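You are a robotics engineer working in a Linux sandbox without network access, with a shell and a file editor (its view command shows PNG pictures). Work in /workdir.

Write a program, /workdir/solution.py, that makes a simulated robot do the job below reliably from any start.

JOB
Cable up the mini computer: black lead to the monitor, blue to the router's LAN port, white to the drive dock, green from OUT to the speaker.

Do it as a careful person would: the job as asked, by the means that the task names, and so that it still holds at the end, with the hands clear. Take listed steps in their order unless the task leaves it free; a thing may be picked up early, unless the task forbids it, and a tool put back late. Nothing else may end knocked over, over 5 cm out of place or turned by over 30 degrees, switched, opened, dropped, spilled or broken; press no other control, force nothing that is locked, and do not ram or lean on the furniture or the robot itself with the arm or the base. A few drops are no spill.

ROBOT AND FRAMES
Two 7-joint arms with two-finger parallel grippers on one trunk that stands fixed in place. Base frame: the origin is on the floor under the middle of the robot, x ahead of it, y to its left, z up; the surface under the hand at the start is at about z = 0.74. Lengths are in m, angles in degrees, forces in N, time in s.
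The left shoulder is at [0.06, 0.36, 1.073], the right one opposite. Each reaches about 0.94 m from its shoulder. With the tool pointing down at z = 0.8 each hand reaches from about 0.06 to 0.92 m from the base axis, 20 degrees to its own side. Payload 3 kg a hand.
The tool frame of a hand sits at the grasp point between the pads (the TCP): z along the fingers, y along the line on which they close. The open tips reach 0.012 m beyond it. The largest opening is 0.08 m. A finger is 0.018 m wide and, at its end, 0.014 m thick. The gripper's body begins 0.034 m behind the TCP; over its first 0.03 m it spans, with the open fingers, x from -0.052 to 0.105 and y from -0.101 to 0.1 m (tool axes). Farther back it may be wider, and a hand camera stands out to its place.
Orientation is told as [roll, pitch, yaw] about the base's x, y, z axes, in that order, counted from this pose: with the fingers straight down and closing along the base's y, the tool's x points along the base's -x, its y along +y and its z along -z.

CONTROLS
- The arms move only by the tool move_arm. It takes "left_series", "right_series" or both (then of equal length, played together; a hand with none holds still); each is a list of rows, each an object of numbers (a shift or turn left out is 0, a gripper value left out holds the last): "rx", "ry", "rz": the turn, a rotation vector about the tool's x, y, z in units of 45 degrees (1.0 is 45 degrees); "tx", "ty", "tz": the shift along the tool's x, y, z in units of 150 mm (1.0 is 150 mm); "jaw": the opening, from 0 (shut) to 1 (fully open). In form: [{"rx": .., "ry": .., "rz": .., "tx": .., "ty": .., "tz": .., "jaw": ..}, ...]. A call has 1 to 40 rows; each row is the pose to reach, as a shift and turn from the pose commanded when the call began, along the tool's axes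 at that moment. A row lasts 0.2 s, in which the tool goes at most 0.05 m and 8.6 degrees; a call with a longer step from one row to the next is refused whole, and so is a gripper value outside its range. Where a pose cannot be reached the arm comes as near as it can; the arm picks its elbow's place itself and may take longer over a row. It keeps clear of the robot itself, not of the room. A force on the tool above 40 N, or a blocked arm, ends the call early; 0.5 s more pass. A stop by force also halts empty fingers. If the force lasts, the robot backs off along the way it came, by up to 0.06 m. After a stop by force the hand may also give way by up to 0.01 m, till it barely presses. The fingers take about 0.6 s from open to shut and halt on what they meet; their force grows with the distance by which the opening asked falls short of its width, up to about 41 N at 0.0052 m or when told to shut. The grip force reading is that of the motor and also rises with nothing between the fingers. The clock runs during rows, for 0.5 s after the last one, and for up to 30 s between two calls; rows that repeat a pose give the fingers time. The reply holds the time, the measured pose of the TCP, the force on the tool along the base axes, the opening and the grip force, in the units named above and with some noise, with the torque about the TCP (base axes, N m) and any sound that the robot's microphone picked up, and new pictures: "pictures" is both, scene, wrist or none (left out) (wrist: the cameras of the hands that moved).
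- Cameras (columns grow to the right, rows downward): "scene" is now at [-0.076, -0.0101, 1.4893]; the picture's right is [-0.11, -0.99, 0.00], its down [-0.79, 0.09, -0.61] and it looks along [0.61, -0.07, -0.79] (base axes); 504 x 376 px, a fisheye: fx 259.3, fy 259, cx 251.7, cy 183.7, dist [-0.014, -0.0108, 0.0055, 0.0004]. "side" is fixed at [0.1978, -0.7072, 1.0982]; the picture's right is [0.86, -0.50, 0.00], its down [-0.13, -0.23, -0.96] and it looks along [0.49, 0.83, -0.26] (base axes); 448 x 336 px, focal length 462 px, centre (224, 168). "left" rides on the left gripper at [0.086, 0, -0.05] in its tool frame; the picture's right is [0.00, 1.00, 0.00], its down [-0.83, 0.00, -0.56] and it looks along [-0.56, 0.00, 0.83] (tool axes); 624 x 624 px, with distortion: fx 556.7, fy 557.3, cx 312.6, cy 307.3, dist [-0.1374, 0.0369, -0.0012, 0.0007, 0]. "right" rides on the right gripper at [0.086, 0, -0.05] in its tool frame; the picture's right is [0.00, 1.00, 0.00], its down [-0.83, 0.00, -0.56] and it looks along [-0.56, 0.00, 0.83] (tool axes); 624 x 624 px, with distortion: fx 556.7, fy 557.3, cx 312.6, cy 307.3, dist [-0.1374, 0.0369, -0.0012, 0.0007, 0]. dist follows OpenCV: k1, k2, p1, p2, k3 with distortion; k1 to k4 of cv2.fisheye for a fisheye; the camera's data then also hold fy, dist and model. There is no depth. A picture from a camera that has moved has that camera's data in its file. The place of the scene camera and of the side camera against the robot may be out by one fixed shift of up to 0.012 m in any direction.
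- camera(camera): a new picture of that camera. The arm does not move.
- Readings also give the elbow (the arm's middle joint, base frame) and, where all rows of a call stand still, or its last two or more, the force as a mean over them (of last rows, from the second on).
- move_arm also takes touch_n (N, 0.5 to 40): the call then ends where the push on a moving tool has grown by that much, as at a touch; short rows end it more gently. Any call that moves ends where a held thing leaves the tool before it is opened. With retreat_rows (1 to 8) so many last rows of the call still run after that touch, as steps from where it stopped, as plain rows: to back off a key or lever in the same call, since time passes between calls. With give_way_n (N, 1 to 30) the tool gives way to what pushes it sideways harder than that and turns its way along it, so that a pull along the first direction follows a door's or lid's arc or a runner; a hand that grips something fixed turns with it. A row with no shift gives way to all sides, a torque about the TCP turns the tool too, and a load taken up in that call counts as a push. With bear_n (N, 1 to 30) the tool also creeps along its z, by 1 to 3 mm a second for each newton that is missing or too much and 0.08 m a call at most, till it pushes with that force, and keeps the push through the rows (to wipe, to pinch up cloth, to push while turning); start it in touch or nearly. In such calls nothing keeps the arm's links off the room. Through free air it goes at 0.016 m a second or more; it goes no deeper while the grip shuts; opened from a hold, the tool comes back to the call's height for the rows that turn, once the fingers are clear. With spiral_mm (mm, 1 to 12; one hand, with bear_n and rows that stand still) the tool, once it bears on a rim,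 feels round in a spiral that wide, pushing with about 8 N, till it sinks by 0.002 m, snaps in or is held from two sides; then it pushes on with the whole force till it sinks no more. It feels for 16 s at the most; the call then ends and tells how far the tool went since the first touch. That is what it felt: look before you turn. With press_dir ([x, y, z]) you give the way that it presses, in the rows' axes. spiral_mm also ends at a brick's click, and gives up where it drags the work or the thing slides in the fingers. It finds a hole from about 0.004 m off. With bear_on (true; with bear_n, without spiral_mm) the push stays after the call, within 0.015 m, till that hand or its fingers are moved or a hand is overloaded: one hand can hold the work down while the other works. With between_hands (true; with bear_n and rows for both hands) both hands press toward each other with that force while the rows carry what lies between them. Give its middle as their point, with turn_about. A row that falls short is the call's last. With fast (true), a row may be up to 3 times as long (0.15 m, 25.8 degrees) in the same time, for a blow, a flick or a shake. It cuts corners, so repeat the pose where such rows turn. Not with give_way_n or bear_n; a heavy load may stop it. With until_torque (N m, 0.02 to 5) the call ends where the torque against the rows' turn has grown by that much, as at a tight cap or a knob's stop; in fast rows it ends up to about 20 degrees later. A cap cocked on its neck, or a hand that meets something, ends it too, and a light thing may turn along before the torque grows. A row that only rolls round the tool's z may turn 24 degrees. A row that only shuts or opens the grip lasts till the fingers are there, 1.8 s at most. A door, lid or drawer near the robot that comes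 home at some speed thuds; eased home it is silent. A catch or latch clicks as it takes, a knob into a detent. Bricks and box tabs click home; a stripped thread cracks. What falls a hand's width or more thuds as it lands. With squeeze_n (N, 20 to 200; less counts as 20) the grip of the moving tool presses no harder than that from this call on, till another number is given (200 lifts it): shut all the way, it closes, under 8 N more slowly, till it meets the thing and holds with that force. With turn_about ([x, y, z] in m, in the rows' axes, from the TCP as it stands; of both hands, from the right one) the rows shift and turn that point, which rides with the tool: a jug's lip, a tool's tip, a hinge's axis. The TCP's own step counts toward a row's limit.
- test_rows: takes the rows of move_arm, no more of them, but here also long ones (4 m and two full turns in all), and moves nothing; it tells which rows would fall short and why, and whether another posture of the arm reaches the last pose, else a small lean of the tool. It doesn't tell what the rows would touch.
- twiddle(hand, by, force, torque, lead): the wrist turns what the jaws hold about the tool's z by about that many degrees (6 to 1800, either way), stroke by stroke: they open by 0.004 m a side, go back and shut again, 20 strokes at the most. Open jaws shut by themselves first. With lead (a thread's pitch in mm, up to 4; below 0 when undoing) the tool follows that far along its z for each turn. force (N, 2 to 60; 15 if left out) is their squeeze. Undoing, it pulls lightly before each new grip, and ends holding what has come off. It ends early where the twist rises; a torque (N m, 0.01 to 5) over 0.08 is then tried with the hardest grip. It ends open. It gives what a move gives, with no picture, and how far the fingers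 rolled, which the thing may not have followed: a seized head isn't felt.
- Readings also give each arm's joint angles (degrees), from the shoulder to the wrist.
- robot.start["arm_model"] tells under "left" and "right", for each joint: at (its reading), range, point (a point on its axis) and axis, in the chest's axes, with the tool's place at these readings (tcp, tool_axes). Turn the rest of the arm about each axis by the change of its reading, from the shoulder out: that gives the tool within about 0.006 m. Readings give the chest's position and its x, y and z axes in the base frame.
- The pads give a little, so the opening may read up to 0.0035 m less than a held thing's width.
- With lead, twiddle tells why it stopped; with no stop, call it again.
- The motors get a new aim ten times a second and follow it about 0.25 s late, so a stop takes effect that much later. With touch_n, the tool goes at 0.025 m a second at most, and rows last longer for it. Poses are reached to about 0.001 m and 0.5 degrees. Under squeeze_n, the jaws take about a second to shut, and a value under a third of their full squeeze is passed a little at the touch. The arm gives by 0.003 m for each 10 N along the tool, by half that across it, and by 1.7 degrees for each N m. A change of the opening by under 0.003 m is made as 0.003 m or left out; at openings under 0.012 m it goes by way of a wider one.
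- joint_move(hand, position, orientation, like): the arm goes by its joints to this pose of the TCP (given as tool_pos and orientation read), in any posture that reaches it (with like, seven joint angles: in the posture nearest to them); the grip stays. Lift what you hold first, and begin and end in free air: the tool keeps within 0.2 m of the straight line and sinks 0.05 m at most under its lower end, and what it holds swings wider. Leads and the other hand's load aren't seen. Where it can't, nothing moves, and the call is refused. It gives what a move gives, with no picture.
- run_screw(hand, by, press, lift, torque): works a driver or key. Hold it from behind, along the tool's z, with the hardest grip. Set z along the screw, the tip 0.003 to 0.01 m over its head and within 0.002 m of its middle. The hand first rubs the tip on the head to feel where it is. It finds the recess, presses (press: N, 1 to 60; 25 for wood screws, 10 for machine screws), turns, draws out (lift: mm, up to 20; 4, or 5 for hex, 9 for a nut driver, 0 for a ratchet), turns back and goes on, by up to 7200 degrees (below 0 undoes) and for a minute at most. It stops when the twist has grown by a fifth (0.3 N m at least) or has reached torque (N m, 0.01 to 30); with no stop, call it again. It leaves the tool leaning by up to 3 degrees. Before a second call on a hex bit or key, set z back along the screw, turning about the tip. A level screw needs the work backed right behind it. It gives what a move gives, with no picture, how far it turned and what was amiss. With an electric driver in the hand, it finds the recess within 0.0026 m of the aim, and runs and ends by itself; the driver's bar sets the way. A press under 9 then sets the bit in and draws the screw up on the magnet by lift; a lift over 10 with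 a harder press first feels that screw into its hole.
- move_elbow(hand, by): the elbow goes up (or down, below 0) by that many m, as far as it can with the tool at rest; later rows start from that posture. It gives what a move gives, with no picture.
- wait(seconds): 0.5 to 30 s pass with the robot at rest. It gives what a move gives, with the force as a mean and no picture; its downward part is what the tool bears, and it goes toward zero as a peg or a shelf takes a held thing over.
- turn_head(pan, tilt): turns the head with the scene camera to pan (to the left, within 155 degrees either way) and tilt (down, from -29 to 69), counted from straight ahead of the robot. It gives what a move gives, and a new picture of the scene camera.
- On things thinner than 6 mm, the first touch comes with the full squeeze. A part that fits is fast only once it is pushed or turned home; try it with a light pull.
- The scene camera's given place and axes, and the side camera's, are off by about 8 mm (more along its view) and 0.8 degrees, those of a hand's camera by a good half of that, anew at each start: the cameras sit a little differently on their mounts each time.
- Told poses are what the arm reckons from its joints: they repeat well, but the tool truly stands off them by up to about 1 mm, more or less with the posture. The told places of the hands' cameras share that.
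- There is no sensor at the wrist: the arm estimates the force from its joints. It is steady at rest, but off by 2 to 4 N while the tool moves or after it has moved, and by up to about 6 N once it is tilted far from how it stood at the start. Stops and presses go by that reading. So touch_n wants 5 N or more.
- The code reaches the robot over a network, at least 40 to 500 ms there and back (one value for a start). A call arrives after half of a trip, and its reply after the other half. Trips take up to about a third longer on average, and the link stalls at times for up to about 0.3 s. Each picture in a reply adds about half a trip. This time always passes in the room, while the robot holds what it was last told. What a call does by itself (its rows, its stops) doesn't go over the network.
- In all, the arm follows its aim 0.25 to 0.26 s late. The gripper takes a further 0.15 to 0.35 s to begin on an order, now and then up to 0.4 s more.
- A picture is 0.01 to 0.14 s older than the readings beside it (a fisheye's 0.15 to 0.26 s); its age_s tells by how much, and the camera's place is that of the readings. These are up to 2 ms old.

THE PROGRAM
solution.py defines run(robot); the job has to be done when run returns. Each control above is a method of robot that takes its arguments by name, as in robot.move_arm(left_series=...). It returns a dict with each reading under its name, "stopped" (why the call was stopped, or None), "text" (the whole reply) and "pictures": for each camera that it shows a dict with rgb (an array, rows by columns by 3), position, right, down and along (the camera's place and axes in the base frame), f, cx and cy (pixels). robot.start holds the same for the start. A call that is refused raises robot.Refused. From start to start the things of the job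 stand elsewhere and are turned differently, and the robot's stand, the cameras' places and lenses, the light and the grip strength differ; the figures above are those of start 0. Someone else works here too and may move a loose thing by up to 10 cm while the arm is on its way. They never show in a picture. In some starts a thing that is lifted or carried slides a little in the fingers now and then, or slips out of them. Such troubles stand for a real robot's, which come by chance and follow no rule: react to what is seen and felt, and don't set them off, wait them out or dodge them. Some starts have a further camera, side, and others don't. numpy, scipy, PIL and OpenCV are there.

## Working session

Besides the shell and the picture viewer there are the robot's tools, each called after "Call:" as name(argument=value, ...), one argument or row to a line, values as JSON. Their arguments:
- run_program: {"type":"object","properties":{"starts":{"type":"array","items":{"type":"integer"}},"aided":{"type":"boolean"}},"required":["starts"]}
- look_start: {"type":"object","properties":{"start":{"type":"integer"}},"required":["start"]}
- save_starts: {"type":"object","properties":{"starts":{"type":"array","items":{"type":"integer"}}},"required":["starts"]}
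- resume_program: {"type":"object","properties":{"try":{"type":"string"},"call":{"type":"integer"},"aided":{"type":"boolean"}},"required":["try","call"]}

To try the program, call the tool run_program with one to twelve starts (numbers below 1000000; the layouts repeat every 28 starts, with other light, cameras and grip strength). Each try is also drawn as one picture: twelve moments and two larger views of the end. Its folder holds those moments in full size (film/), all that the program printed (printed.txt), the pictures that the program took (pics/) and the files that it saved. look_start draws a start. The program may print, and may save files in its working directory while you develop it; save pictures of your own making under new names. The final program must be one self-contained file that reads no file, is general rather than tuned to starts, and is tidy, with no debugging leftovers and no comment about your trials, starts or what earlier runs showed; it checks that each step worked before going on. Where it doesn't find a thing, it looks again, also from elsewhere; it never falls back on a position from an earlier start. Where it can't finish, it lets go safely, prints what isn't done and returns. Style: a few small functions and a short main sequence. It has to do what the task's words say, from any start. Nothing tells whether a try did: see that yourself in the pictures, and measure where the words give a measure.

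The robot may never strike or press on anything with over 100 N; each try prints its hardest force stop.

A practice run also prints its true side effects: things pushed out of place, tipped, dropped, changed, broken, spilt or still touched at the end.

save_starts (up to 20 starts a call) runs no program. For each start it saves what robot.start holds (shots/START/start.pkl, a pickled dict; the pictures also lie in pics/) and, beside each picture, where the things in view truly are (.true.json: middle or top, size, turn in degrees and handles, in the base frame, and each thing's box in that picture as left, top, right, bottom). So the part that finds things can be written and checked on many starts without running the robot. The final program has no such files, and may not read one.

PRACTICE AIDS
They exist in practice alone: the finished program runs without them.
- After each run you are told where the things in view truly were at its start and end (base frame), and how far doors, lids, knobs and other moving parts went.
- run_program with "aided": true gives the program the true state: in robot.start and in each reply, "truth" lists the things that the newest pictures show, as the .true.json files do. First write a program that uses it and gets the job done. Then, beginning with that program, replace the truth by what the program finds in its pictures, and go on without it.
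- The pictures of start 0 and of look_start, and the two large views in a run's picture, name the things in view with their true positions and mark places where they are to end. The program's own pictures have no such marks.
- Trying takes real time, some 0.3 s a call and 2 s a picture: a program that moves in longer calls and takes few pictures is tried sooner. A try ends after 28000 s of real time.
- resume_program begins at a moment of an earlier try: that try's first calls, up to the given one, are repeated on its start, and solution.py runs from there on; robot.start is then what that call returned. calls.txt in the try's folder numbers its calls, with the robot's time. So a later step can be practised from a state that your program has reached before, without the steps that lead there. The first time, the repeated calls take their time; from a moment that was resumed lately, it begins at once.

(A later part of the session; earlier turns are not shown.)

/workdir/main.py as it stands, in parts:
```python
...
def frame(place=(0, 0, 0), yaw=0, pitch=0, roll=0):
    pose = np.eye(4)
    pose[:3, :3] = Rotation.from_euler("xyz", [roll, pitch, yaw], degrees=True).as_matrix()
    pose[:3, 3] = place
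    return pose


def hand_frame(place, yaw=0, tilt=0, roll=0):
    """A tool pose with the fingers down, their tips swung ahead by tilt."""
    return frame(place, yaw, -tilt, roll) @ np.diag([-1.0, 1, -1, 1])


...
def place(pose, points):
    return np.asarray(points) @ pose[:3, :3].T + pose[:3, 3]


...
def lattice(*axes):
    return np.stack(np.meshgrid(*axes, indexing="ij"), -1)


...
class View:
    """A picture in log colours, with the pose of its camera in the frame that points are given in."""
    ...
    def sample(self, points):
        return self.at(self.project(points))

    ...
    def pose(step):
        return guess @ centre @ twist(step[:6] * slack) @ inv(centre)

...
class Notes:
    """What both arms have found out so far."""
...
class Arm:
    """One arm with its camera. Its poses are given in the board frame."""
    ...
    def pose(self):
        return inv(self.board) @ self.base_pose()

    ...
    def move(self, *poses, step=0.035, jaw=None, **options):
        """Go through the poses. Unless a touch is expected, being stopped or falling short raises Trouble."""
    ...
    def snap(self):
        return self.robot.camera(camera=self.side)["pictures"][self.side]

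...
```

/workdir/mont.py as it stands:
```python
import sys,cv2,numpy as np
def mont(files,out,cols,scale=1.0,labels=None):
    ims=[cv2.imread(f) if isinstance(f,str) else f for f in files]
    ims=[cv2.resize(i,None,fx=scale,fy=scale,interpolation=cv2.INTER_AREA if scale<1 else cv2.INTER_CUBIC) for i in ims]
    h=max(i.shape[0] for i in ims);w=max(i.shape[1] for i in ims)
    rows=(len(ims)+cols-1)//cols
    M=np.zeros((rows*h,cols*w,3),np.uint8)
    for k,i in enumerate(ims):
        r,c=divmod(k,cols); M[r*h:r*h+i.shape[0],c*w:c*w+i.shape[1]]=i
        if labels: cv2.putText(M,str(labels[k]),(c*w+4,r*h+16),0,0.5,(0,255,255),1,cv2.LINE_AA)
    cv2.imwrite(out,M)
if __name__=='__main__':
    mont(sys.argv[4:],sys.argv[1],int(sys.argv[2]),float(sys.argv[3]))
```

View /workdir/v/a.png

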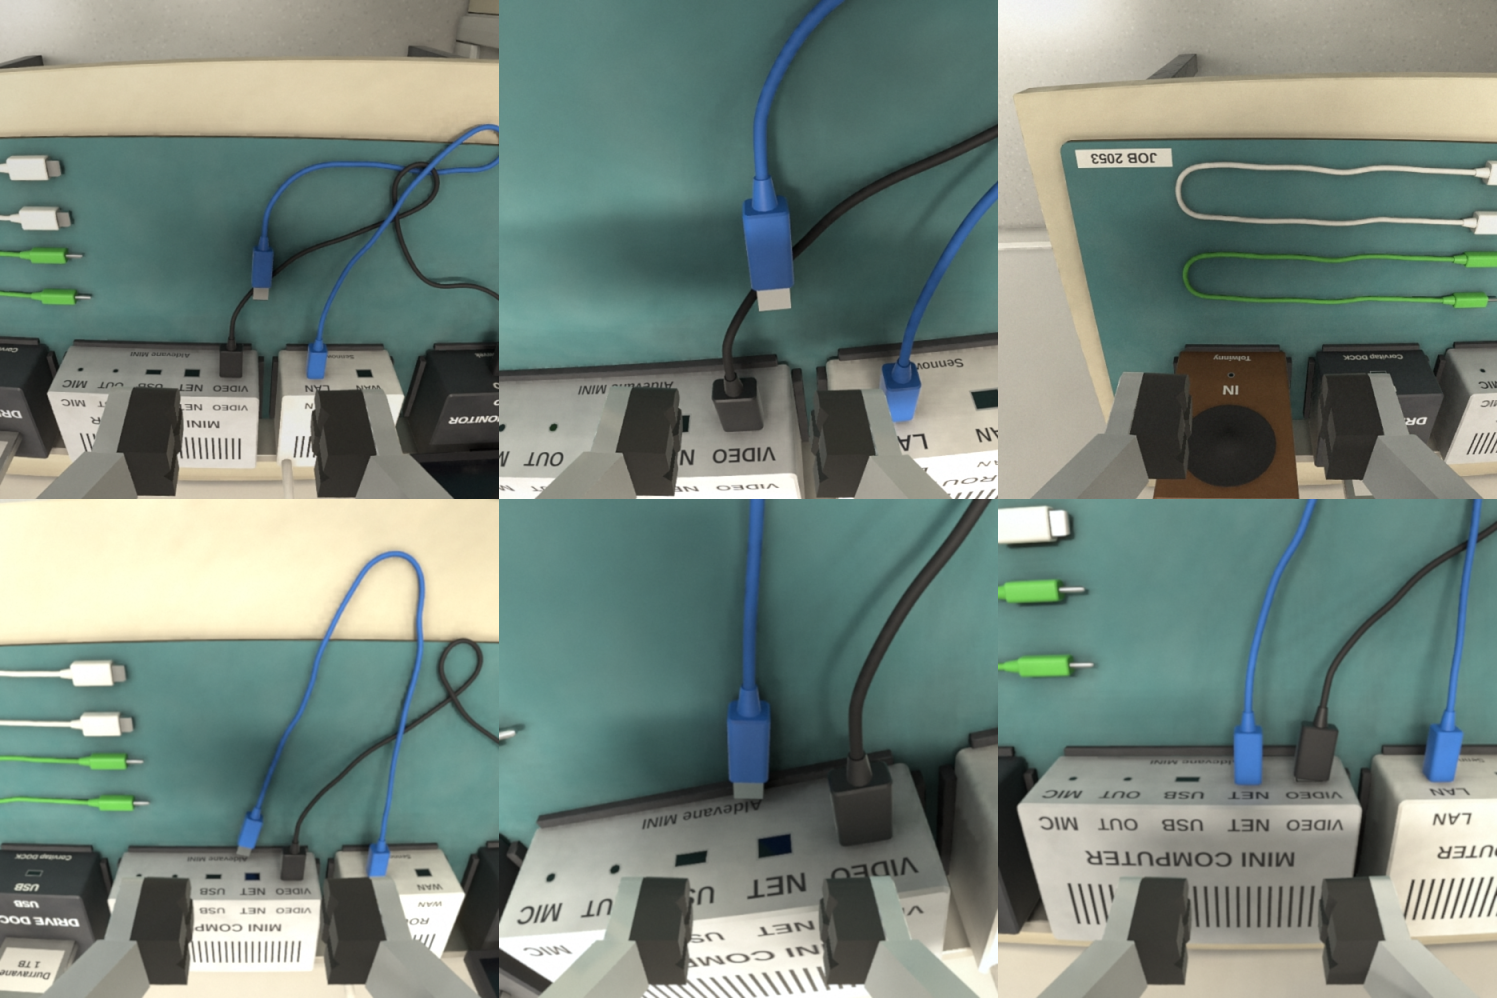

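```bash
cd /workdir && for r in runs/018_*; do echo $r $(grep -c "FAULT drop" $r/log.txt) $(grep -c "is not between" $r/log.txt); done; cat > x5.py <<'EOF'

def run(robot):
    notes=Notes(); B=np.eye(4)
    left,right=Arm(robot,'left',B,notes),Arm(robot,'right',B,notes)
    right.move(hand_frame((0.58,-0.05,0.95),90,70),jaw=0.02)
    for k,(yaw,tilt,roll) in enumerate(((-90,14,0),(-90,0,0))):
        turned=hand_frame((0,0,0),yaw,tilt,roll)
        target=place(right.pose(),(0,0,-0.015))
        left.move(frame(target-place(turned@left.mount,(0,0,0.22)))@turned,jaw=0.08)
        v=View(left.snap(),left.pose()@left.mount)
        g=lattice([0],np.arange(-0.08,0.08,0.0002),np.arange(-0.07,0.03,0.0002))[0].transpose(1,0,2)
        im=np.nan_to_num(np.exp(v.sample(place(right.pose(),g)))-12).clip(0,255).astype(np.uint8)[...,::-1].copy()
        for i in range(0,800,50): cv2.line(im,(i,0),(i,500),(0,0,255) if i==400 else (0,200,200),1)
        for i in range(0,500,50): cv2.line(im,(0,i),(800,i),(0,0,255) if i==350 else (0,200,200),1)
        cv2.imwrite(f'finger{k}.png',im); print(place(inv(right.pose()),v.pose[:3,3]))
EOF
cat main.py x5.py > solution.py
```

```text
runs/018_start1000 4 3
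runs/018_start1001 3 2
runs/018_start1011 2 2
runs/018_start1012 4 1
runs/018_start1013 3 3
runs/018_start1014 4 4
runs/018_start1015 4 2
runs/018_start1016 3 3
```

Call:
run_program(
  starts=[0],
  aided=true,
)

```text
start 0: the program ran to its end; ended at 9 s after 5 calls; force stops 0; side effects: none; picture: runs/019_start0/film.png
truly, at the start (base frame, m): black lead middle [0.673, 0.22, 0.749]; black plug middle [0.689, 0.075, 0.752], turned 178.0 degrees; black plug middle [0.647, 0.076, 0.752], turned 178.0 degrees; blue lead middle [0.597, 0.222, 0.749]; blue plug middle [0.613, 0.075, 0.753], turned 178.0 degrees; blue plug middle [0.571, 0.077, 0.753], turned 178.0 degrees; white lead middle [0.582, -0.227, 0.748]; white plug middle [0.608, -0.084, 0.751], turned -2.0 degrees; white plug middle [0.566, -0.082, 0.751], turned -2.0 degrees; green lead middle [0.658, -0.23, 0.748]; green plug middle [0.684, -0.084, 0.751], turned -2.0 degrees; green plug middle [0.642, -0.082, 0.751], turned -2.0 degrees; speaker middle [0.786, -0.304, 0.821], turned -92.0 degrees; drive dock middle [0.79, -0.174, 0.807], turned -92.0 degrees; small monitor middle [0.805, 0.303, 0.837], turned -92.0 degrees; door lever middle [0.389, 0.572, 1.021], turned to -0.0 degrees (shut 0.0, open 40.0)
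truly, at the end (base frame, m): black lead middle [0.673, 0.22, 0.749]; black plug middle [0.689, 0.075, 0.752], turned 178.0 degrees; black plug middle [0.647, 0.076, 0.752], turned 178.0 degrees; blue lead middle [0.597, 0.222, 0.749]; blue plug middle [0.613, 0.075, 0.753], turned 178.0 degrees; blue plug middle [0.571, 0.077, 0.753], turned 178.0 degrees; white lead middle [0.582, -0.227, 0.748]; white plug middle [0.608, -0.084, 0.751], turned -2.0 degrees; white plug middle [0.566, -0.082, 0.751], turned -2.0 degrees; green lead middle [0.658, -0.23, 0.748]; green plug middle [0.684, -0.084, 0.751], turned -2.0 degrees; green plug middle [0.642, -0.082, 0.751], turned -2.0 degrees; teal job board middle [0.708, -0.006, 0.766], turned -92.0 degrees; mini computer middle [0.795, -0.009, 0.777], turned -92.0 degrees; drive dock middle [0.79, -0.174, 0.807], turned -92.0 degrees; router middle [0.801, 0.153, 0.816], turned -92.0 degrees
truly, parts that move: door lever turns from 0 (shut) to 40 (open) degrees: -0 at the start, -0 to -0 on the way, -0 at the end
[-0.1933424   0.00117886  0.08940653]
[-0.21345237  0.00080508  0.04013212]
```

```bash
cd /workdir && python3 mont.py v/a.png 2 1 runs/019_start0/finger0.png runs/019_start0/finger1.png; grep -h -A12 "FAULT drop" runs/018_start1012/log.txt | cut -c1-140 | sed -n 1,42p
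```

```text
!! FAULT drop black #72 plug (-72.1 78.5 31.9 | -0.1 0.1 -50.8)
   #73 t=108 l 3 (-86.5 94.2 44.2 | 6.1 -14.8 -52.4) F [ 2.  -0.5 -1.2] gap 26.1    j [ 14   4 108 -43]
   #74 t=110 l 3 (-86.5 94.2 44.2 | 6.1 -14.8 -52.4) F [ 2.  -0.7 -1.1] gap 26.1    j [ 14   4 108 -43]
   #75 t=111 l 3 (-86.5 94.2 44.2 | 6.1 -14.8 -52.4) F [ 1.9 -0.6 -1. ] gap 0.0    j [ 14   4 108 -43]
   #76 t=113 l 6 (-119.8 94.7 47.6 | 6.1 -14.9 -52.4) F [ 1.3 -0.8 -0.4] gap 0.0    j [ 14   5 116 -43]
> recover left
   #77 t=114 l 3 (-119.8 94.6 47.6 | 6.1 -14.8 -52.4) F [ 1.3 -0.8 -0.2] gap 15.8    j [ 14   5 116 -43]
   #78 t=116 l 5 (-140.3 97.8 98.2 | 6.2 -14.9 -52.4) F [ 0.9 -1.6 -1.1] gap 15.8    j [ 14   5 122 -42]
   #79 t=119 l 14 (-319.5 272.8 354.2 | 0.4 -0.1 2.9) F [ 0.3 -2.3 -0.1] gap 15.8    j [  9  -5 138   5]
> recover right
   #80 t=122 l 10 (-205.3 92.2 261.0 | -0.1 5.2 0.2) F [ 0.1 -1.  -0.8] gap 30.0    j [ 17   4 116  18]
  survey #81 black(-80.3 90.9 6.0|-0 0 -60)
  = choose_grasp left firm cost 2.0 (-84.0 95.7 17.4 | 4.1 -15.0 -61.3) open 28.5 strain 0.80
--
!! FAULT drop black #91 plug (-95.1 76.2 45.1 | 0.2 -0.3 -0.2)
   #92 t=144 l 3 (-116.1 75.7 55.8 | 3.3 -15.3 -1.1) F [ 0.5 -0.6 -0.9] gap 26.1    j [ 36 -15 113  19]
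   #93 t=145 l 3 (-116.1 75.7 55.8 | 3.3 -15.3 -1.1) F [ 0.6 -0.5 -0.9] gap 26.1    j [ 36 -15 113  19]
   #94 t=147 l 3 (-116.1 75.7 55.8 | 3.3 -15.3 -1.1) F [ 0.5 -0.6 -0.9] gap 0.0    j [ 36 -15 113  19]
   #95 t=148 l 2 (-105.9 65.6 58.8 | 3.2 -14.8 -0.6) F [-0.1  0.6 -0.1] gap 0.0    j [ 36 -15 110  20]
!! insert #95 the black plug is not between the fingers
> recover left
   #96 t=149 l 3 (-105.9 65.5 58.8 | 3.2 -14.8 -0.6) F [-0.   0.4 -0.2] gap 15.8    j [ 36 -15 110  20]
   #97 t=151 l 5 (-126.3 64.9 110.1 | 3.2 -14.8 -0.6) F [-0.2 -1.6 -1.8] gap 15.8    j [ 39 -17 115  22]
   #98 t=154 l 14 (-320.3 273.1 353.4 | -0.2 -0.1 3.3) F [-0.1 -0.6  0. ] gap 15.8    j [ 31 -26 138  13]
> recover right
   #99 t=157 l 11 (-206.1 63.5 259.8 | 0.3 5.3 -0.2) F [ 0.1 -0.7 -1.3] gap 30.0    j [ 40 -17 114  17]
  survey #100 black(-98.8 65.8 6.0|0 0 -51)
--
!! FAULT drop black #109 plug (-104.3 54.7 35.5 | -3.5 13.5 -45.0)
   #110 t=176 l 3 (-116.6 67.6 47.7 | -3.4 -1.6 -44.1) F [ 0.2 -0.7 -0.4] gap 26.1    j [ 23  -3 101 -33]
   #111 t=177 l 3 (-116.6 67.6 47.7 | -3.4 -1.6 -44.1) F [ 0.2 -0.8 -0.6] gap 26.1    j [ 23  -3 101 -33]
   #112 t=178 l 3 (-116.6 67.6 47.7 | -3.4 -1.6 -44.1) F [ 0.3 -0.6 -0.4] gap 0.0    j [ 23  -3 101 -33]
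   #113 t=180 l 5 (-117.1 67.8 47.2 | -3.0 -1.8 -44.1) F [ 0.3 -1.1 -0.4] gap 0.0    j [ 23  -3 102 -33]
> recover left
   #114 t=181 l 3 (-116.9 68.1 47.7 | -3.0 -1.9 -44.1) F [ 0.4 -0.8 -0.4] gap 15.8    j [ 23  -3 102 -33]
   #115 t=183 l 5 (-132.3 69.0 99.9 | -2.9 -1.9 -44.1) F [ 1.2 -1.  -0.9] gap 15.8    j [ 24  -3 107 -32]
   #116 t=186 l 14 (-320.5 272.7 353.4 | 0.2 -0.0 3.3) F [-0.2 -1.2 -0.5] gap 15.8    j [ 18 -14 139   8]
> recover right
   #117 t=190 l 11 (-205.5 65.3 260.5 | -0.1 5.0 -0.1) F [-0.6 -0.2 -0.6] gap 30.0    j [ 28  -4 114  19]
  survey #118 black(-112.3 60.6 6.0|0 0 -68)
  = choose_grasp left firm cost 0.4 (-114.3 65.8 15.4 | 0.0 -15.0 -68.3) open 28.0 strain 0.79
--
```

View /workdir/v/a.png

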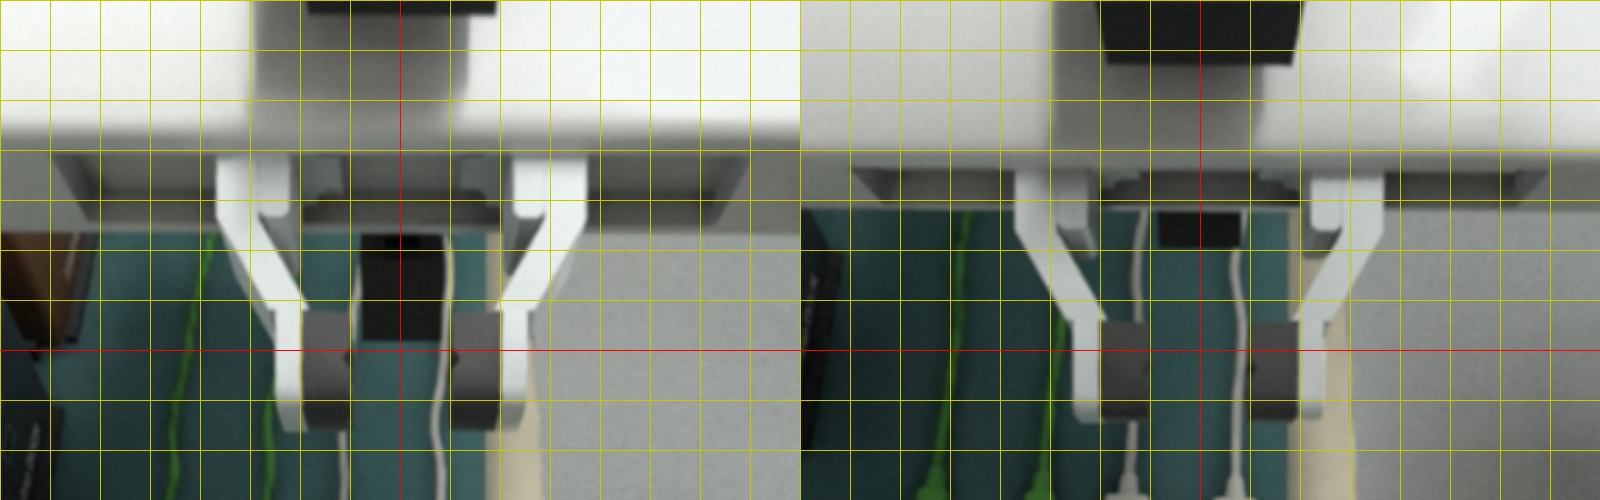

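```bash
cd /workdir && cat mk.sh && wc -l src/*.py && cat src/a_geo.py src/b_plug.py
```

```text
#!/bin/sh
cd /workdir && cat src/a_geo.py src/b_plug.py src/c_arm.py src/d_job.py > main.py && cat main.py dev.py "$@" > solution.py && python3 -m py_compile solution.py
  221 src/a_geo.py
  192 src/b_plug.py
  334 src/c_arm.py
  293 src/d_job.py
 1040 total
"""Cable up the mini computer with four leads, using the hand cameras.

Lengths are in metres and angles in degrees; poses are 4 x 4 matrices.
Board frame: x = 0 at the device faces, x into them, y to the left, z = 0 on the mat.
Plug frame: origin in the middle of the body's front face, x along the nose, z up.
"""
import re
from collections import Counter, namedtuple
from contextlib import suppress
from itertools import product

import cv2
import numpy as np
from numpy.linalg import inv, norm
from scipy.ndimage import gaussian_filter1d, map_coordinates
from scipy.optimize import least_squares
from scipy.spatial.transform import Rotation

# ---------------------------------------------------------------- the things
Socket = namedtuple("Socket", "y width height")          # height 0: a round hole
Lead = namedtuple("Lead", "name width height nose hue push sockets")

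SOCKETS = {
    "monitor": Socket(0.312, 0.0145, 0.0052),
    "router WAN": Socket(0.184, 0.0123, 0.0086),
    "router LAN": Socket(0.140, 0.0123, 0.0086),
    "computer VIDEO": Socket(0.066, 0.0145, 0.0052),
    "computer NET": Socket(0.032, 0.0123, 0.0086),
    "computer USB": Socket(-0.002, 0.0126, 0.0052),
    "computer OUT": Socket(-0.036, 0.0042, 0),
    "computer MIC": Socket(-0.068, 0.0042, 0),
    "drive dock": Socket(-0.165, 0.0126, 0.0052),
    "speaker": Socket(-0.295, 0.0042, 0),
}
WHITE_HUE, METAL_HUE = (2, -0.5, -0.5), (2.4, -1.2, -1.2)
# nose: length, width, height; hue: the weights of log red, green and blue that set the plug off from the mat
LEADS = [
    Lead("black", 0.020, 0.012, (0.0085, 0.0143, 0.0046), (1.5, -1.25, -1.25), 28, ("monitor", "computer VIDEO")),
    Lead("blue", 0.015, 0.014, (0.012, 0.012, 0.008), (0, -1.5, 1.5), 28, ("router LAN", "computer NET")),
    Lead("white", 0.017, 0.011, (0.0085, 0.012, 0.0046), WHITE_HUE, 22, ("drive dock", "computer USB")),
    Lead("green", 0.011, 0.011, (0.0135, 0.0035, 0.0035), (0, 1.5, -1.5), 22, ("speaker", "computer OUT")),
]
BODY, RELIEF, SOCKET_Z = 0.030, 0.010, 0.034
MAT_Z, MAT_FRONT, MAT_SIDE = 0.746, -0.197, 0.42
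DEVICES = [(0.26, 0.364, 0.062), (0.11, 0.214, 0.062), (-0.09, 0.09, 0.062),      # y from, y to, height
           (-0.217, -0.113, 0.062), (-0.345, -0.245, 0.15)]


# ---------------------------------------------------------------- geometry
def frame(place=(0, 0, 0), yaw=0, pitch=0, roll=0):
    pose = np.eye(4)
    pose[:3, :3] = Rotation.from_euler("xyz", [roll, pitch, yaw], degrees=True).as_matrix()
    pose[:3, 3] = place
    return pose


def hand_frame(place, yaw=0, tilt=0, roll=0):
    """A tool pose with the fingers down, their tips swung ahead by tilt."""
    return frame(place, yaw, -tilt, roll) @ np.diag([-1.0, 1, -1, 1])


def twist(step):
    """The pose for a shift (three numbers) and a rotation vector (three more)."""
    pose = frame(step[:3])
    pose[:3, :3] = Rotation.from_rotvec(step[3:6]).as_matrix()
    return pose


def untwist(pose):
    return np.r_[pose[:3, 3], Rotation.from_matrix(pose[:3, :3]).as_rotvec()]


def place(pose, points):
    return np.asarray(points) @ pose[:3, :3].T + pose[:3, 3]


def heading(pose):
    return np.degrees(np.arctan2(pose[1, 0], pose[0, 0]))


def hand_yaw(pose):
    return np.degrees(np.arctan2(-pose[0, 1], pose[1, 1]))


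def steps(poses, length=0.035):
    """The way through these poses, cut into steps that the arm can do in one row each."""
    path = [poses[0]]
    for start, end in zip(poses, poses[1:]):
        change = untwist(inv(start) @ end)
        count = int(max(norm(change[:3]) / length, np.degrees(norm(change[3:])) / 7)) + 1
        path += [start @ twist(change * k / count) for k in range(1, count + 1)]
    return path


def on_mat(points):
    return (points[..., 0] > MAT_FRONT) & (abs(points[..., 1]) < MAT_SIDE)


def lattice(*axes):
    return np.stack(np.meshgrid(*axes, indexing="ij"), -1)


def camera_pose(picture):
    pose = frame(picture["position"])
    u, _, v = np.linalg.svd(np.array([picture["right"], picture["down"], picture["along"]]).T)
    pose[:3, :3] = u @ v
    return pose


class View:
    """A picture in log colours, with the pose of its camera in the frame that points are given in."""

    def __init__(self, picture, pose):
        self.picture, self.pose = picture, pose
        self.colour = np.log(np.asarray(picture["rgb"], np.float32) + 12)

    def project(self, points, pose=None):
        local = place(inv(self.pose if pose is None else pose), points)
        lens, k = self.picture, self.picture["dist"]
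        xy = local[..., :2] / np.maximum(local[..., 2:], 1e-3)
        r = np.maximum(norm(xy, axis=-1, keepdims=True), 1e-9)
        if len(k) == 4:
            a = np.arctan(r)
            xy = xy / r * a * (1 + k[0] * a ** 2 + k[1] * a ** 4 + k[2] * a ** 6 + k[3] * a ** 8)
        else:
            p = np.array([k[3], k[2]])
            xy = xy * (1 + k[0] * r ** 2 + k[1] * r ** 4 + 2 * (xy @ p)[..., None]) + p * r ** 2
        return xy * [lens["f"], lens["fy"]] + [lens["cx"], lens["cy"]]

    def at(self, pixels):
        """The log colours at a grid of pixels; NaN outside the picture."""
        pixels = np.clip(pixels, -99, 9999).astype(np.float32)
        return cv2.remap(self.colour, pixels, None, cv2.INTER_LINEAR, borderValue=(np.nan,) * 3)

    def sample(self, points):
        return self.at(self.project(points))

    def covers(self, points):
        return not np.isnan(self.sample(points[None])).any()


# ---------------------------------------------------------------- seeing the board
def tealness(colour):
    r, g, b = np.moveaxis(colour, -1, 0)
    return np.clip((g - r - 0.1) / 0.08, 0, 1) * np.clip((0.3 - abs(b - g)) / 0.1, 0, 1) * np.clip(g - 3.9, 0, 0.2) / 0.2


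def find_board(views, cell=0.004):
    """Match the teal mat's outline in base-frame views. Gives the board's pose and a score up to 1."""
    floor = lattice(np.arange(0.2, 1.3, cell), np.arange(-0.8, 0.9, cell), [MAT_Z])[:, :, 0]
    seen = np.array([tealness(view.sample(floor)) for view in views])
    teal = np.nan_to_num(np.fmax.reduce(seen), nan=0.25).astype(np.float32)
    patch = lattice(np.arange(-0.32, 0.14, cell), np.arange(-0.52, 0.52, cell), [0])[:, :, 0]
    found = []
    for yaw in np.arange(-20, 20.1, 0.5):
        x, y, _ = np.moveaxis(place(frame(yaw=-yaw), patch), -1, 0)
        outside = np.maximum(MAT_FRONT - x, abs(y) - MAT_SIDE)
        mat = (outside < 0) & (x < -0.006)
        rest = (outside > 0) & (outside < 0.04) & (x < 0.03)
        for low, high, _ in DEVICES:
            rest |= (x > -0.006) & (x < 0.05) & (y > low) & (y < high)
        match = cv2.matchTemplate(teal, (mat / mat.sum() - rest / rest.sum()).astype(np.float32), cv2.TM_CCORR)
        i, j = np.unravel_index(match.argmax(), match.shape)
        found.append((frame(floor[i, j] - patch[0, 0], yaw), match[i, j]))
    return max(found, key=lambda f: f[1])


def find_hole(view, socket, near, window, cell=0.000125):
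    """The point on the face plane, within window of near, at which the view shows this socket; or None."""
    half = np.array([socket.width, socket.height or socket.width]) / 2
    n = ((half + 0.002) / cell).astype(int)
    yz = lattice(np.arange(-n[0], n[0] + 1), np.arange(-n[1], n[1] + 1)) * cell
    rim = (abs(yz) - half).max(-1) if socket.height else norm(yz, axis=-1) - half[0]
    kernel = rim * np.exp(-(rim / 0.00045) ** 2 / 2)
    kernel /= np.where(kernel > 0, kernel[kernel > 0].sum(), -kernel[kernel < 0].sum())
    m = int(window / cell)
    grid = near + lattice([0], *(np.arange(-k - m, k + m + 1) * cell for k in n))[0]
    grey = view.sample(grid).mean(-1)
    if np.isnan(grey).any():
        return None
    match = cv2.matchTemplate(grey, kernel.astype(np.float32), cv2.TM_CCORR)
    i, j = np.unravel_index(match.argmax(), match.shape)
    if match[i, j] < 0.1 or not (0 < i < 2 * m and 0 < j < 2 * m):
        return None
    fine = [(a - c) / (2 * (a - 2 * b + c)) for a, b, c in (match[i - 1:i + 2, j], match[i, j - 1:j + 2])]
    return near + cell * np.array([0, i + fine[0] - m, j + fine[1] - m])


def adjust_camera(shots, mount, board):
    """Fit the camera's mount and the board's pose to the sockets in (picture, tool pose) shots.

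    Gives both, and the number of socket sightings that agree with them."""
    holes = np.array([(0, s.y, SOCKET_Z) for s in SOCKETS.values()])
    slack = np.array([0.005] * 3 + [0.008] * 3 + [0.01, 0.01, 0.02])
    views = [View(picture, None) for picture, _ in shots]
    x, sightings = np.zeros(9), {}

    def fitted(x):
        step = x * slack
        return mount @ twist(step[:6]), board @ twist(np.r_[step[6:8], 0, 0, 0, step[8]])

    def cameras(x):
        new_mount, new_board = fitted(x)
        return [inv(new_board) @ tool @ new_mount for _, tool in shots]

    def misses(x):
        at = [view.project(holes, pose) for view, pose in zip(views, cameras(x))]
        return np.concatenate([at[v][h] - pixel for (v, h), pixel in sightings.items()] + [x / 3])

    everyone = range(len(views))
    for chosen, window, spread in [([v], 0.014 if v == 0 else 0.009, 3) for v in everyone] + \
            [(everyone, 0.004, 1.5), (everyone, 0.002, 0.8)]:
        for v in chosen:
            views[v].pose = cameras(x)[v]
            for h, socket in enumerate(SOCKETS.values()):
                sightings.pop((v, h), None)
                hole = find_hole(views[v], socket, holes[h], window)
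                if hole is not None:
                    sightings[v, h] = views[v].project(hole)
        x = least_squares(misses, x, loss="soft_l1" if spread > 2 else "cauchy", f_scale=spread).x
    return *fitted(x), int((norm(misses(x)[:-len(x)].reshape(-1, 2), axis=1) < 1.2).sum())


# ---------------------------------------------------------------- seeing the plugs
HUE_ON_TABLE = dict.fromkeys((WHITE_HUE, METAL_HUE), (-2.5, 0, 2.5))      # against beige instead of teal
MAT_GRID = lattice(np.arange(-0.29, 0.03, 0.001), np.arange(-0.5, 0.5, 0.001), [0.005])[:, :, 0]
# how far a guessed pose may be off: along x, y, z and about x, y, z
LEVEL = (0.01, 0.01, 0.0003, 0.1, 0.1, 20)
ASKEW = (0.005, 0.003, 0.003, 8, 8, 8)
IN_HAND = (0.0015, 0.0003, 0.002, 3, 5, 0.3)
IN_SOCKET = (0.001, 0.001, 0.0005, 1, 1, 1)


def middle(plug):
    return place(plug, (-BODY / 2, 0, 0))


def angles(plug):
    """Roll, pitch (nose down) and yaw."""
    return Rotation.from_matrix(plug[:3, :3]).as_euler("xyz", degrees=True)


def loft(*rings):
    """Points round a row of rounded rectangles, each given as x, width, height and corner radius."""
    angle = np.radians(np.add.outer([0, 90, 180, 270], [0.1, 30, 60, 89.9]).ravel())
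    way = np.c_[np.cos(angle), np.sin(angle)]
    return np.concatenate([np.c_[np.full(16, x), np.sign(way) * (np.array([w, h]) / 2 - r) + r * way]
                           for x, w, h, r in rings])


def plug_parts(lead, nose=True):
    """The convex parts of a plug, each with the colour weights that show it (None: it only hides others)."""
    w, h, tail = lead.width, lead.height, -BODY - RELIEF
    end = (w - 0.0014, h - 0.0014, 0.0013)
    parts = [(loft((0, *end), (-0.0007, w, h, 0.002), (0.0007 - BODY, w, h, 0.002), (-BODY, *end)), lead.hue),
             (loft((-BODY, 0.008, 0.008, 0.004), (tail, 0.0055, 0.0055, 0.00275)), lead.hue),
             (loft((tail, 0.004, 0.004, 0.002), (tail - 0.01, 0.006, 0.006, 0.003)), None)]
    if nose:                                  # its sides mirror the mat, so that only its top shows
        length, w, h = lead.nose
        parts.append((lattice([0, length], [-w / 2, w / 2], [h / 2 if w != h else 0]).reshape(-1, 3), METAL_HUE))
    return parts


def outline(view, pose, parts, covers):
    """The plug's visible outline: points (plug frame), outward normals in the picture, and colour weights."""
    clouds = [place(pose, cloud) for cloud, _ in parts] + list(covers)
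    pixels = [view.project(cloud).astype(np.float32) for cloud in clouds]
    hulls = [cv2.convexHull(p, returnPoints=False)[:, 0] for p in pixels]
    shapes = [p[hull] for p, hull in zip(pixels, hulls)]
    eye = view.pose[:3, 3]
    hides_beyond = [0] * len(parts) + [norm(cover - eye, axis=1).min() + 0.008 for cover in covers]
    found = []
    for k, (cloud, hue) in enumerate(parts):
        if hue is None:
            continue
        ring = np.r_[hulls[k], hulls[k][0]]
        run = np.r_[0, np.cumsum(norm(np.diff(pixels[k][ring], axis=0), axis=1))]
        along = np.arange(0, run[-1], 3.0)
        points = np.array([np.interp(along, run, axis) for axis in cloud[ring].T]).T
        sides = np.diff(pixels[k][ring], axis=0)[np.searchsorted(run, along, "right") - 1]
        normals = sides[:, ::-1] * [1, -1] / norm(sides, axis=1, keepdims=True)
        rays = place(pose, points) - eye
        for point, normal, pixel, far, teal in zip(points, normals, view.project(eye + rays).tolist(), norm(rays, axis=1),
                                                   on_mat(eye - rays * eye[2] / rays[:, 2:])):
            if not any(far > hides_beyond[other] and cv2.pointPolygonTest(shape, pixel, True) > -2
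                       for other, shape in enumerate(shapes) if other != k):
                found.append([*point, *normal, *(hue if teal else HUE_ON_TABLE.get(hue, hue))])
    return np.split(np.reshape(found, (-1, 8)), [3, 5], axis=1)


def find_edges(view, pixels, normals, hues, reach):
    """For each outline point: how far out the best edge lies (pixels), and how strong it is."""
    steps = np.arange(-reach - 3, reach + 3.1, 0.5)
    at = (pixels[:, None] + steps[:, None] * normals[:, None]).astype(np.float32)
    side = (normals[:, None, ::-1] * [1, -1]).astype(np.float32)
    colour = np.mean([view.at(at + k * side) for k in (-1, 0, 1)], axis=0)
    fall = np.nan_to_num(-2 * gaussian_filter1d((colour * hues[:, None]).sum(-1), 2, order=1))
    best = 5 + (fall * np.exp(-(steps / reach) ** 2 / 2))[:, 5:-5].argmax(1)
    a, b, c = (fall[np.arange(len(best)), best + k] for k in (-1, 0, 1))
    return steps[best] + 0.5 * np.clip((a - c) / np.minimum(2 * (a - 2 * b + c), -1e-6), -1, 1), b


def fit_plug(views, parts, guess, slack, reaches=(14, 10, 6, 4, 2.5), covers=()):
    """Fit a plug's outline near a guessed pose. Gives the pose and the share of the outline that lies on edges."""
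    slack = np.r_[slack[:3], np.radians(slack[3:])]
    x = np.zeros(4 + 2 * len(views))          # the change of pose, then a small shift for each further view
    centre = frame((-BODY / 2, 0, 0))

    def pose(step):
        return guess @ centre @ twist(step[:6] * slack) @ inv(centre)

    def pixels(step):
        plug, shifts = pose(step), np.r_[0, 0, step[6:] / 2].reshape(-1, 2)
        return [view.project(place(plug, line[0])) + shift for view, line, shift in zip(views, lines, shifts)]

    def across(step):
        return np.concatenate([(at * line[1]).sum(1) for at, line in zip(pixels(step), lines)])

    for reach in reaches:
        lines = [outline(view, pose(x), parts, covers) for view in views]
        if not all(12 < len(line[0]) < 2000 for line in lines):
            return guess, 0
        out, strength = np.hstack([find_edges(view, at, *line[1:], reach) for view, at, line in zip(views, pixels(x), lines)])
        weight, start, unit = np.clip(strength / 0.1, 0, 1), across(x), np.eye(len(x))
        slope = np.array([across(x + 0.001 * e) - start for e in unit]).T / 0.001
        change = np.zeros(len(x))
        for spread in np.geomspace(reach, reach / 4, 5):
            w = weight / (1 + ((slope @ change - out) / spread) ** 2) / spread
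            change = np.linalg.solve(slope.T * w @ slope + unit, slope.T * w @ out - x)
        x = x + change
    return pose(x), np.mean(weight * (abs(across(x) - start - out) < 1.5))


def best_fits(views, parts, guesses, *options):
    return sorted((fit_plug(views, parts, guess, *options) for guess in guesses), key=lambda fit: -fit[1])


def colour_masks(view):
    """The pixels that may belong to each lead, going by their colour as against the mat's."""
    floor = np.nan_to_num(view.sample(MAT_GRID))
    mat = np.median(floor[tealness(floor) >= min(tealness(floor).max(), 0.9)], axis=0)
    r, g, b = cv2.split(cv2.GaussianBlur(view.colour - mat, (0, 0), 1))
    bare = ((abs(r - g) < 0.14) & (abs(b - g) < 0.14)).astype(np.float32)
    light = g - cv2.GaussianBlur(g * bare, (0, 0), 20) / (cv2.GaussianBlur(bare, (0, 0), 20) + 0.001)
    blue, green = b - g > 0.2, (b - g < -0.25) & (r - g < 0.15)
    grey = (r - g > 0.14) & ~blue & ~green
    black, white = grey & (light < 0.15), grey & (light > 0) & (b - g > -0.085)
    return {"black": black, "blue": blue, "white": white, "green": green, "any": black | blue | white | green}


class Survey:
    """What board-frame views show on the mat: the loose plugs as (lead, pose), and where anything lies."""

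    def __init__(self, views, leads, around=(0, 0, 0), radius=1):
        self.views, self.masks = views, [colour_masks(view) for view in views]
        near = norm((MAT_GRID - around)[..., :2], axis=-1) < radius
        found = [(score, lead, pose) for lead in leads
                 for pose, score in find_plugs(views, lead, near & self.shows(MAT_GRID, lead.name, 0))]
        self.plugs = []
        for _, lead, pose in sorted(found, key=lambda f: -f[0]):
            if all(norm(middle(pose) - middle(other)) > 0.009 for _, other in self.plugs):
                self.plugs.append((lead, pose))

    def shows(self, points, name, unseen):
        """Whether each point lies on the mask of this name in every view."""
        return np.all([map_coordinates(masks[name], np.moveaxis(view.project(points)[..., ::-1], -1, 0), order=0, cval=unseen)
                       for view, masks in zip(self.views, self.masks)], axis=0)

    def clutter(self, points):
        """The share of these points at which something may lie."""
        return self.shows(points, "any", 1).mean()


def find_plugs(views, lead, mask):
    """The plugs, as (pose, score), at the thick places of a lead's colour on the mat grid."""
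    thick = cv2.GaussianBlur(cv2.distanceTransform(mask.astype(np.uint8), cv2.DIST_L2, 5), (0, 0), 2)
    thick[(thick < 2.8) | (MAT_GRID[..., 0] > -0.012)] = 0
    _, blobs, sizes, _ = cv2.connectedComponentsWithStats((thick > 0).astype(np.uint8))
    thick[sizes[blobs, cv2.CC_STAT_AREA] > 2500] = 0           # far too large: the floor or a device
    thick[np.isin(blobs, np.r_[blobs[0], blobs[:, 0], blobs[:, -1]])] = 0
    thick[~on_mat(MAT_GRID)] /= 4                              # tried last
    plugs = []
    for _ in range(10):
        if not thick.any():
            break
        seed = MAT_GRID[np.unravel_index(thick.argmax(), thick.shape)]
        pose, score = find_lie(views, lead, seed)
        thick[norm(MAT_GRID - seed, axis=-1) < 0.012] = 0
        if score > 0.55 and 0.001 < middle(pose)[2] < 0.025:
            plugs.append((pose, score))
            local = place(inv(frame(middle(pose), heading(pose))), MAT_GRID)
            thick[(abs(local[..., 0]) < 0.03) & (abs(local[..., 1]) < lead.width / 2 + 0.003)] = 0
    return plugs


def find_lie(views, lead, seed):
    """How a plug lies near this place: flat, unless on its side or askew fits clearly better."""
    length, width, height = lead.nose
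    on_side = lead._replace(width=lead.height, height=lead.width, nose=(length, height, width))
    fits, period = [], 90 if on_side == lead else 180
    for roll, shape in ((0, lead), (90, on_side))[:period // 90]:
        parts = plug_parts(shape)
        guesses = [frame((*seed[:2], shape.height / 2), yaw) @ frame((BODY / 2, 0, 0)) for yaw in range(0, 360, 30)]
        guesses = [pose for pose, _ in best_fits(views[-1:], parts, guesses, LEVEL, (18, 10, 5))[:3]]
        pose, score = best_fits(views, parts, guesses, LEVEL, (10, 6, 4, 2.5))[0]
        fits.append((pose @ frame(roll=roll), score - roll / 1500))
        if len(views) > 1 and score < 0.9:
            pose, score = best_fits(views, parts, [pose @ frame(roll=turn) for turn in (0, 25, -25)], ASKEW)[0]
            fits.append((pose @ frame(roll=roll), score - 0.08))
    pose, score = max(fits, key=lambda fit: fit[1])
    pose = pose @ frame(roll=-period * round(angles(pose)[0] / period))
    lowest = place(pose, plug_parts(lead)[0][0])[:, 2].min()
    return frame((0, 0, np.clip(-lowest, 0, 0.003))) @ pose, score
```

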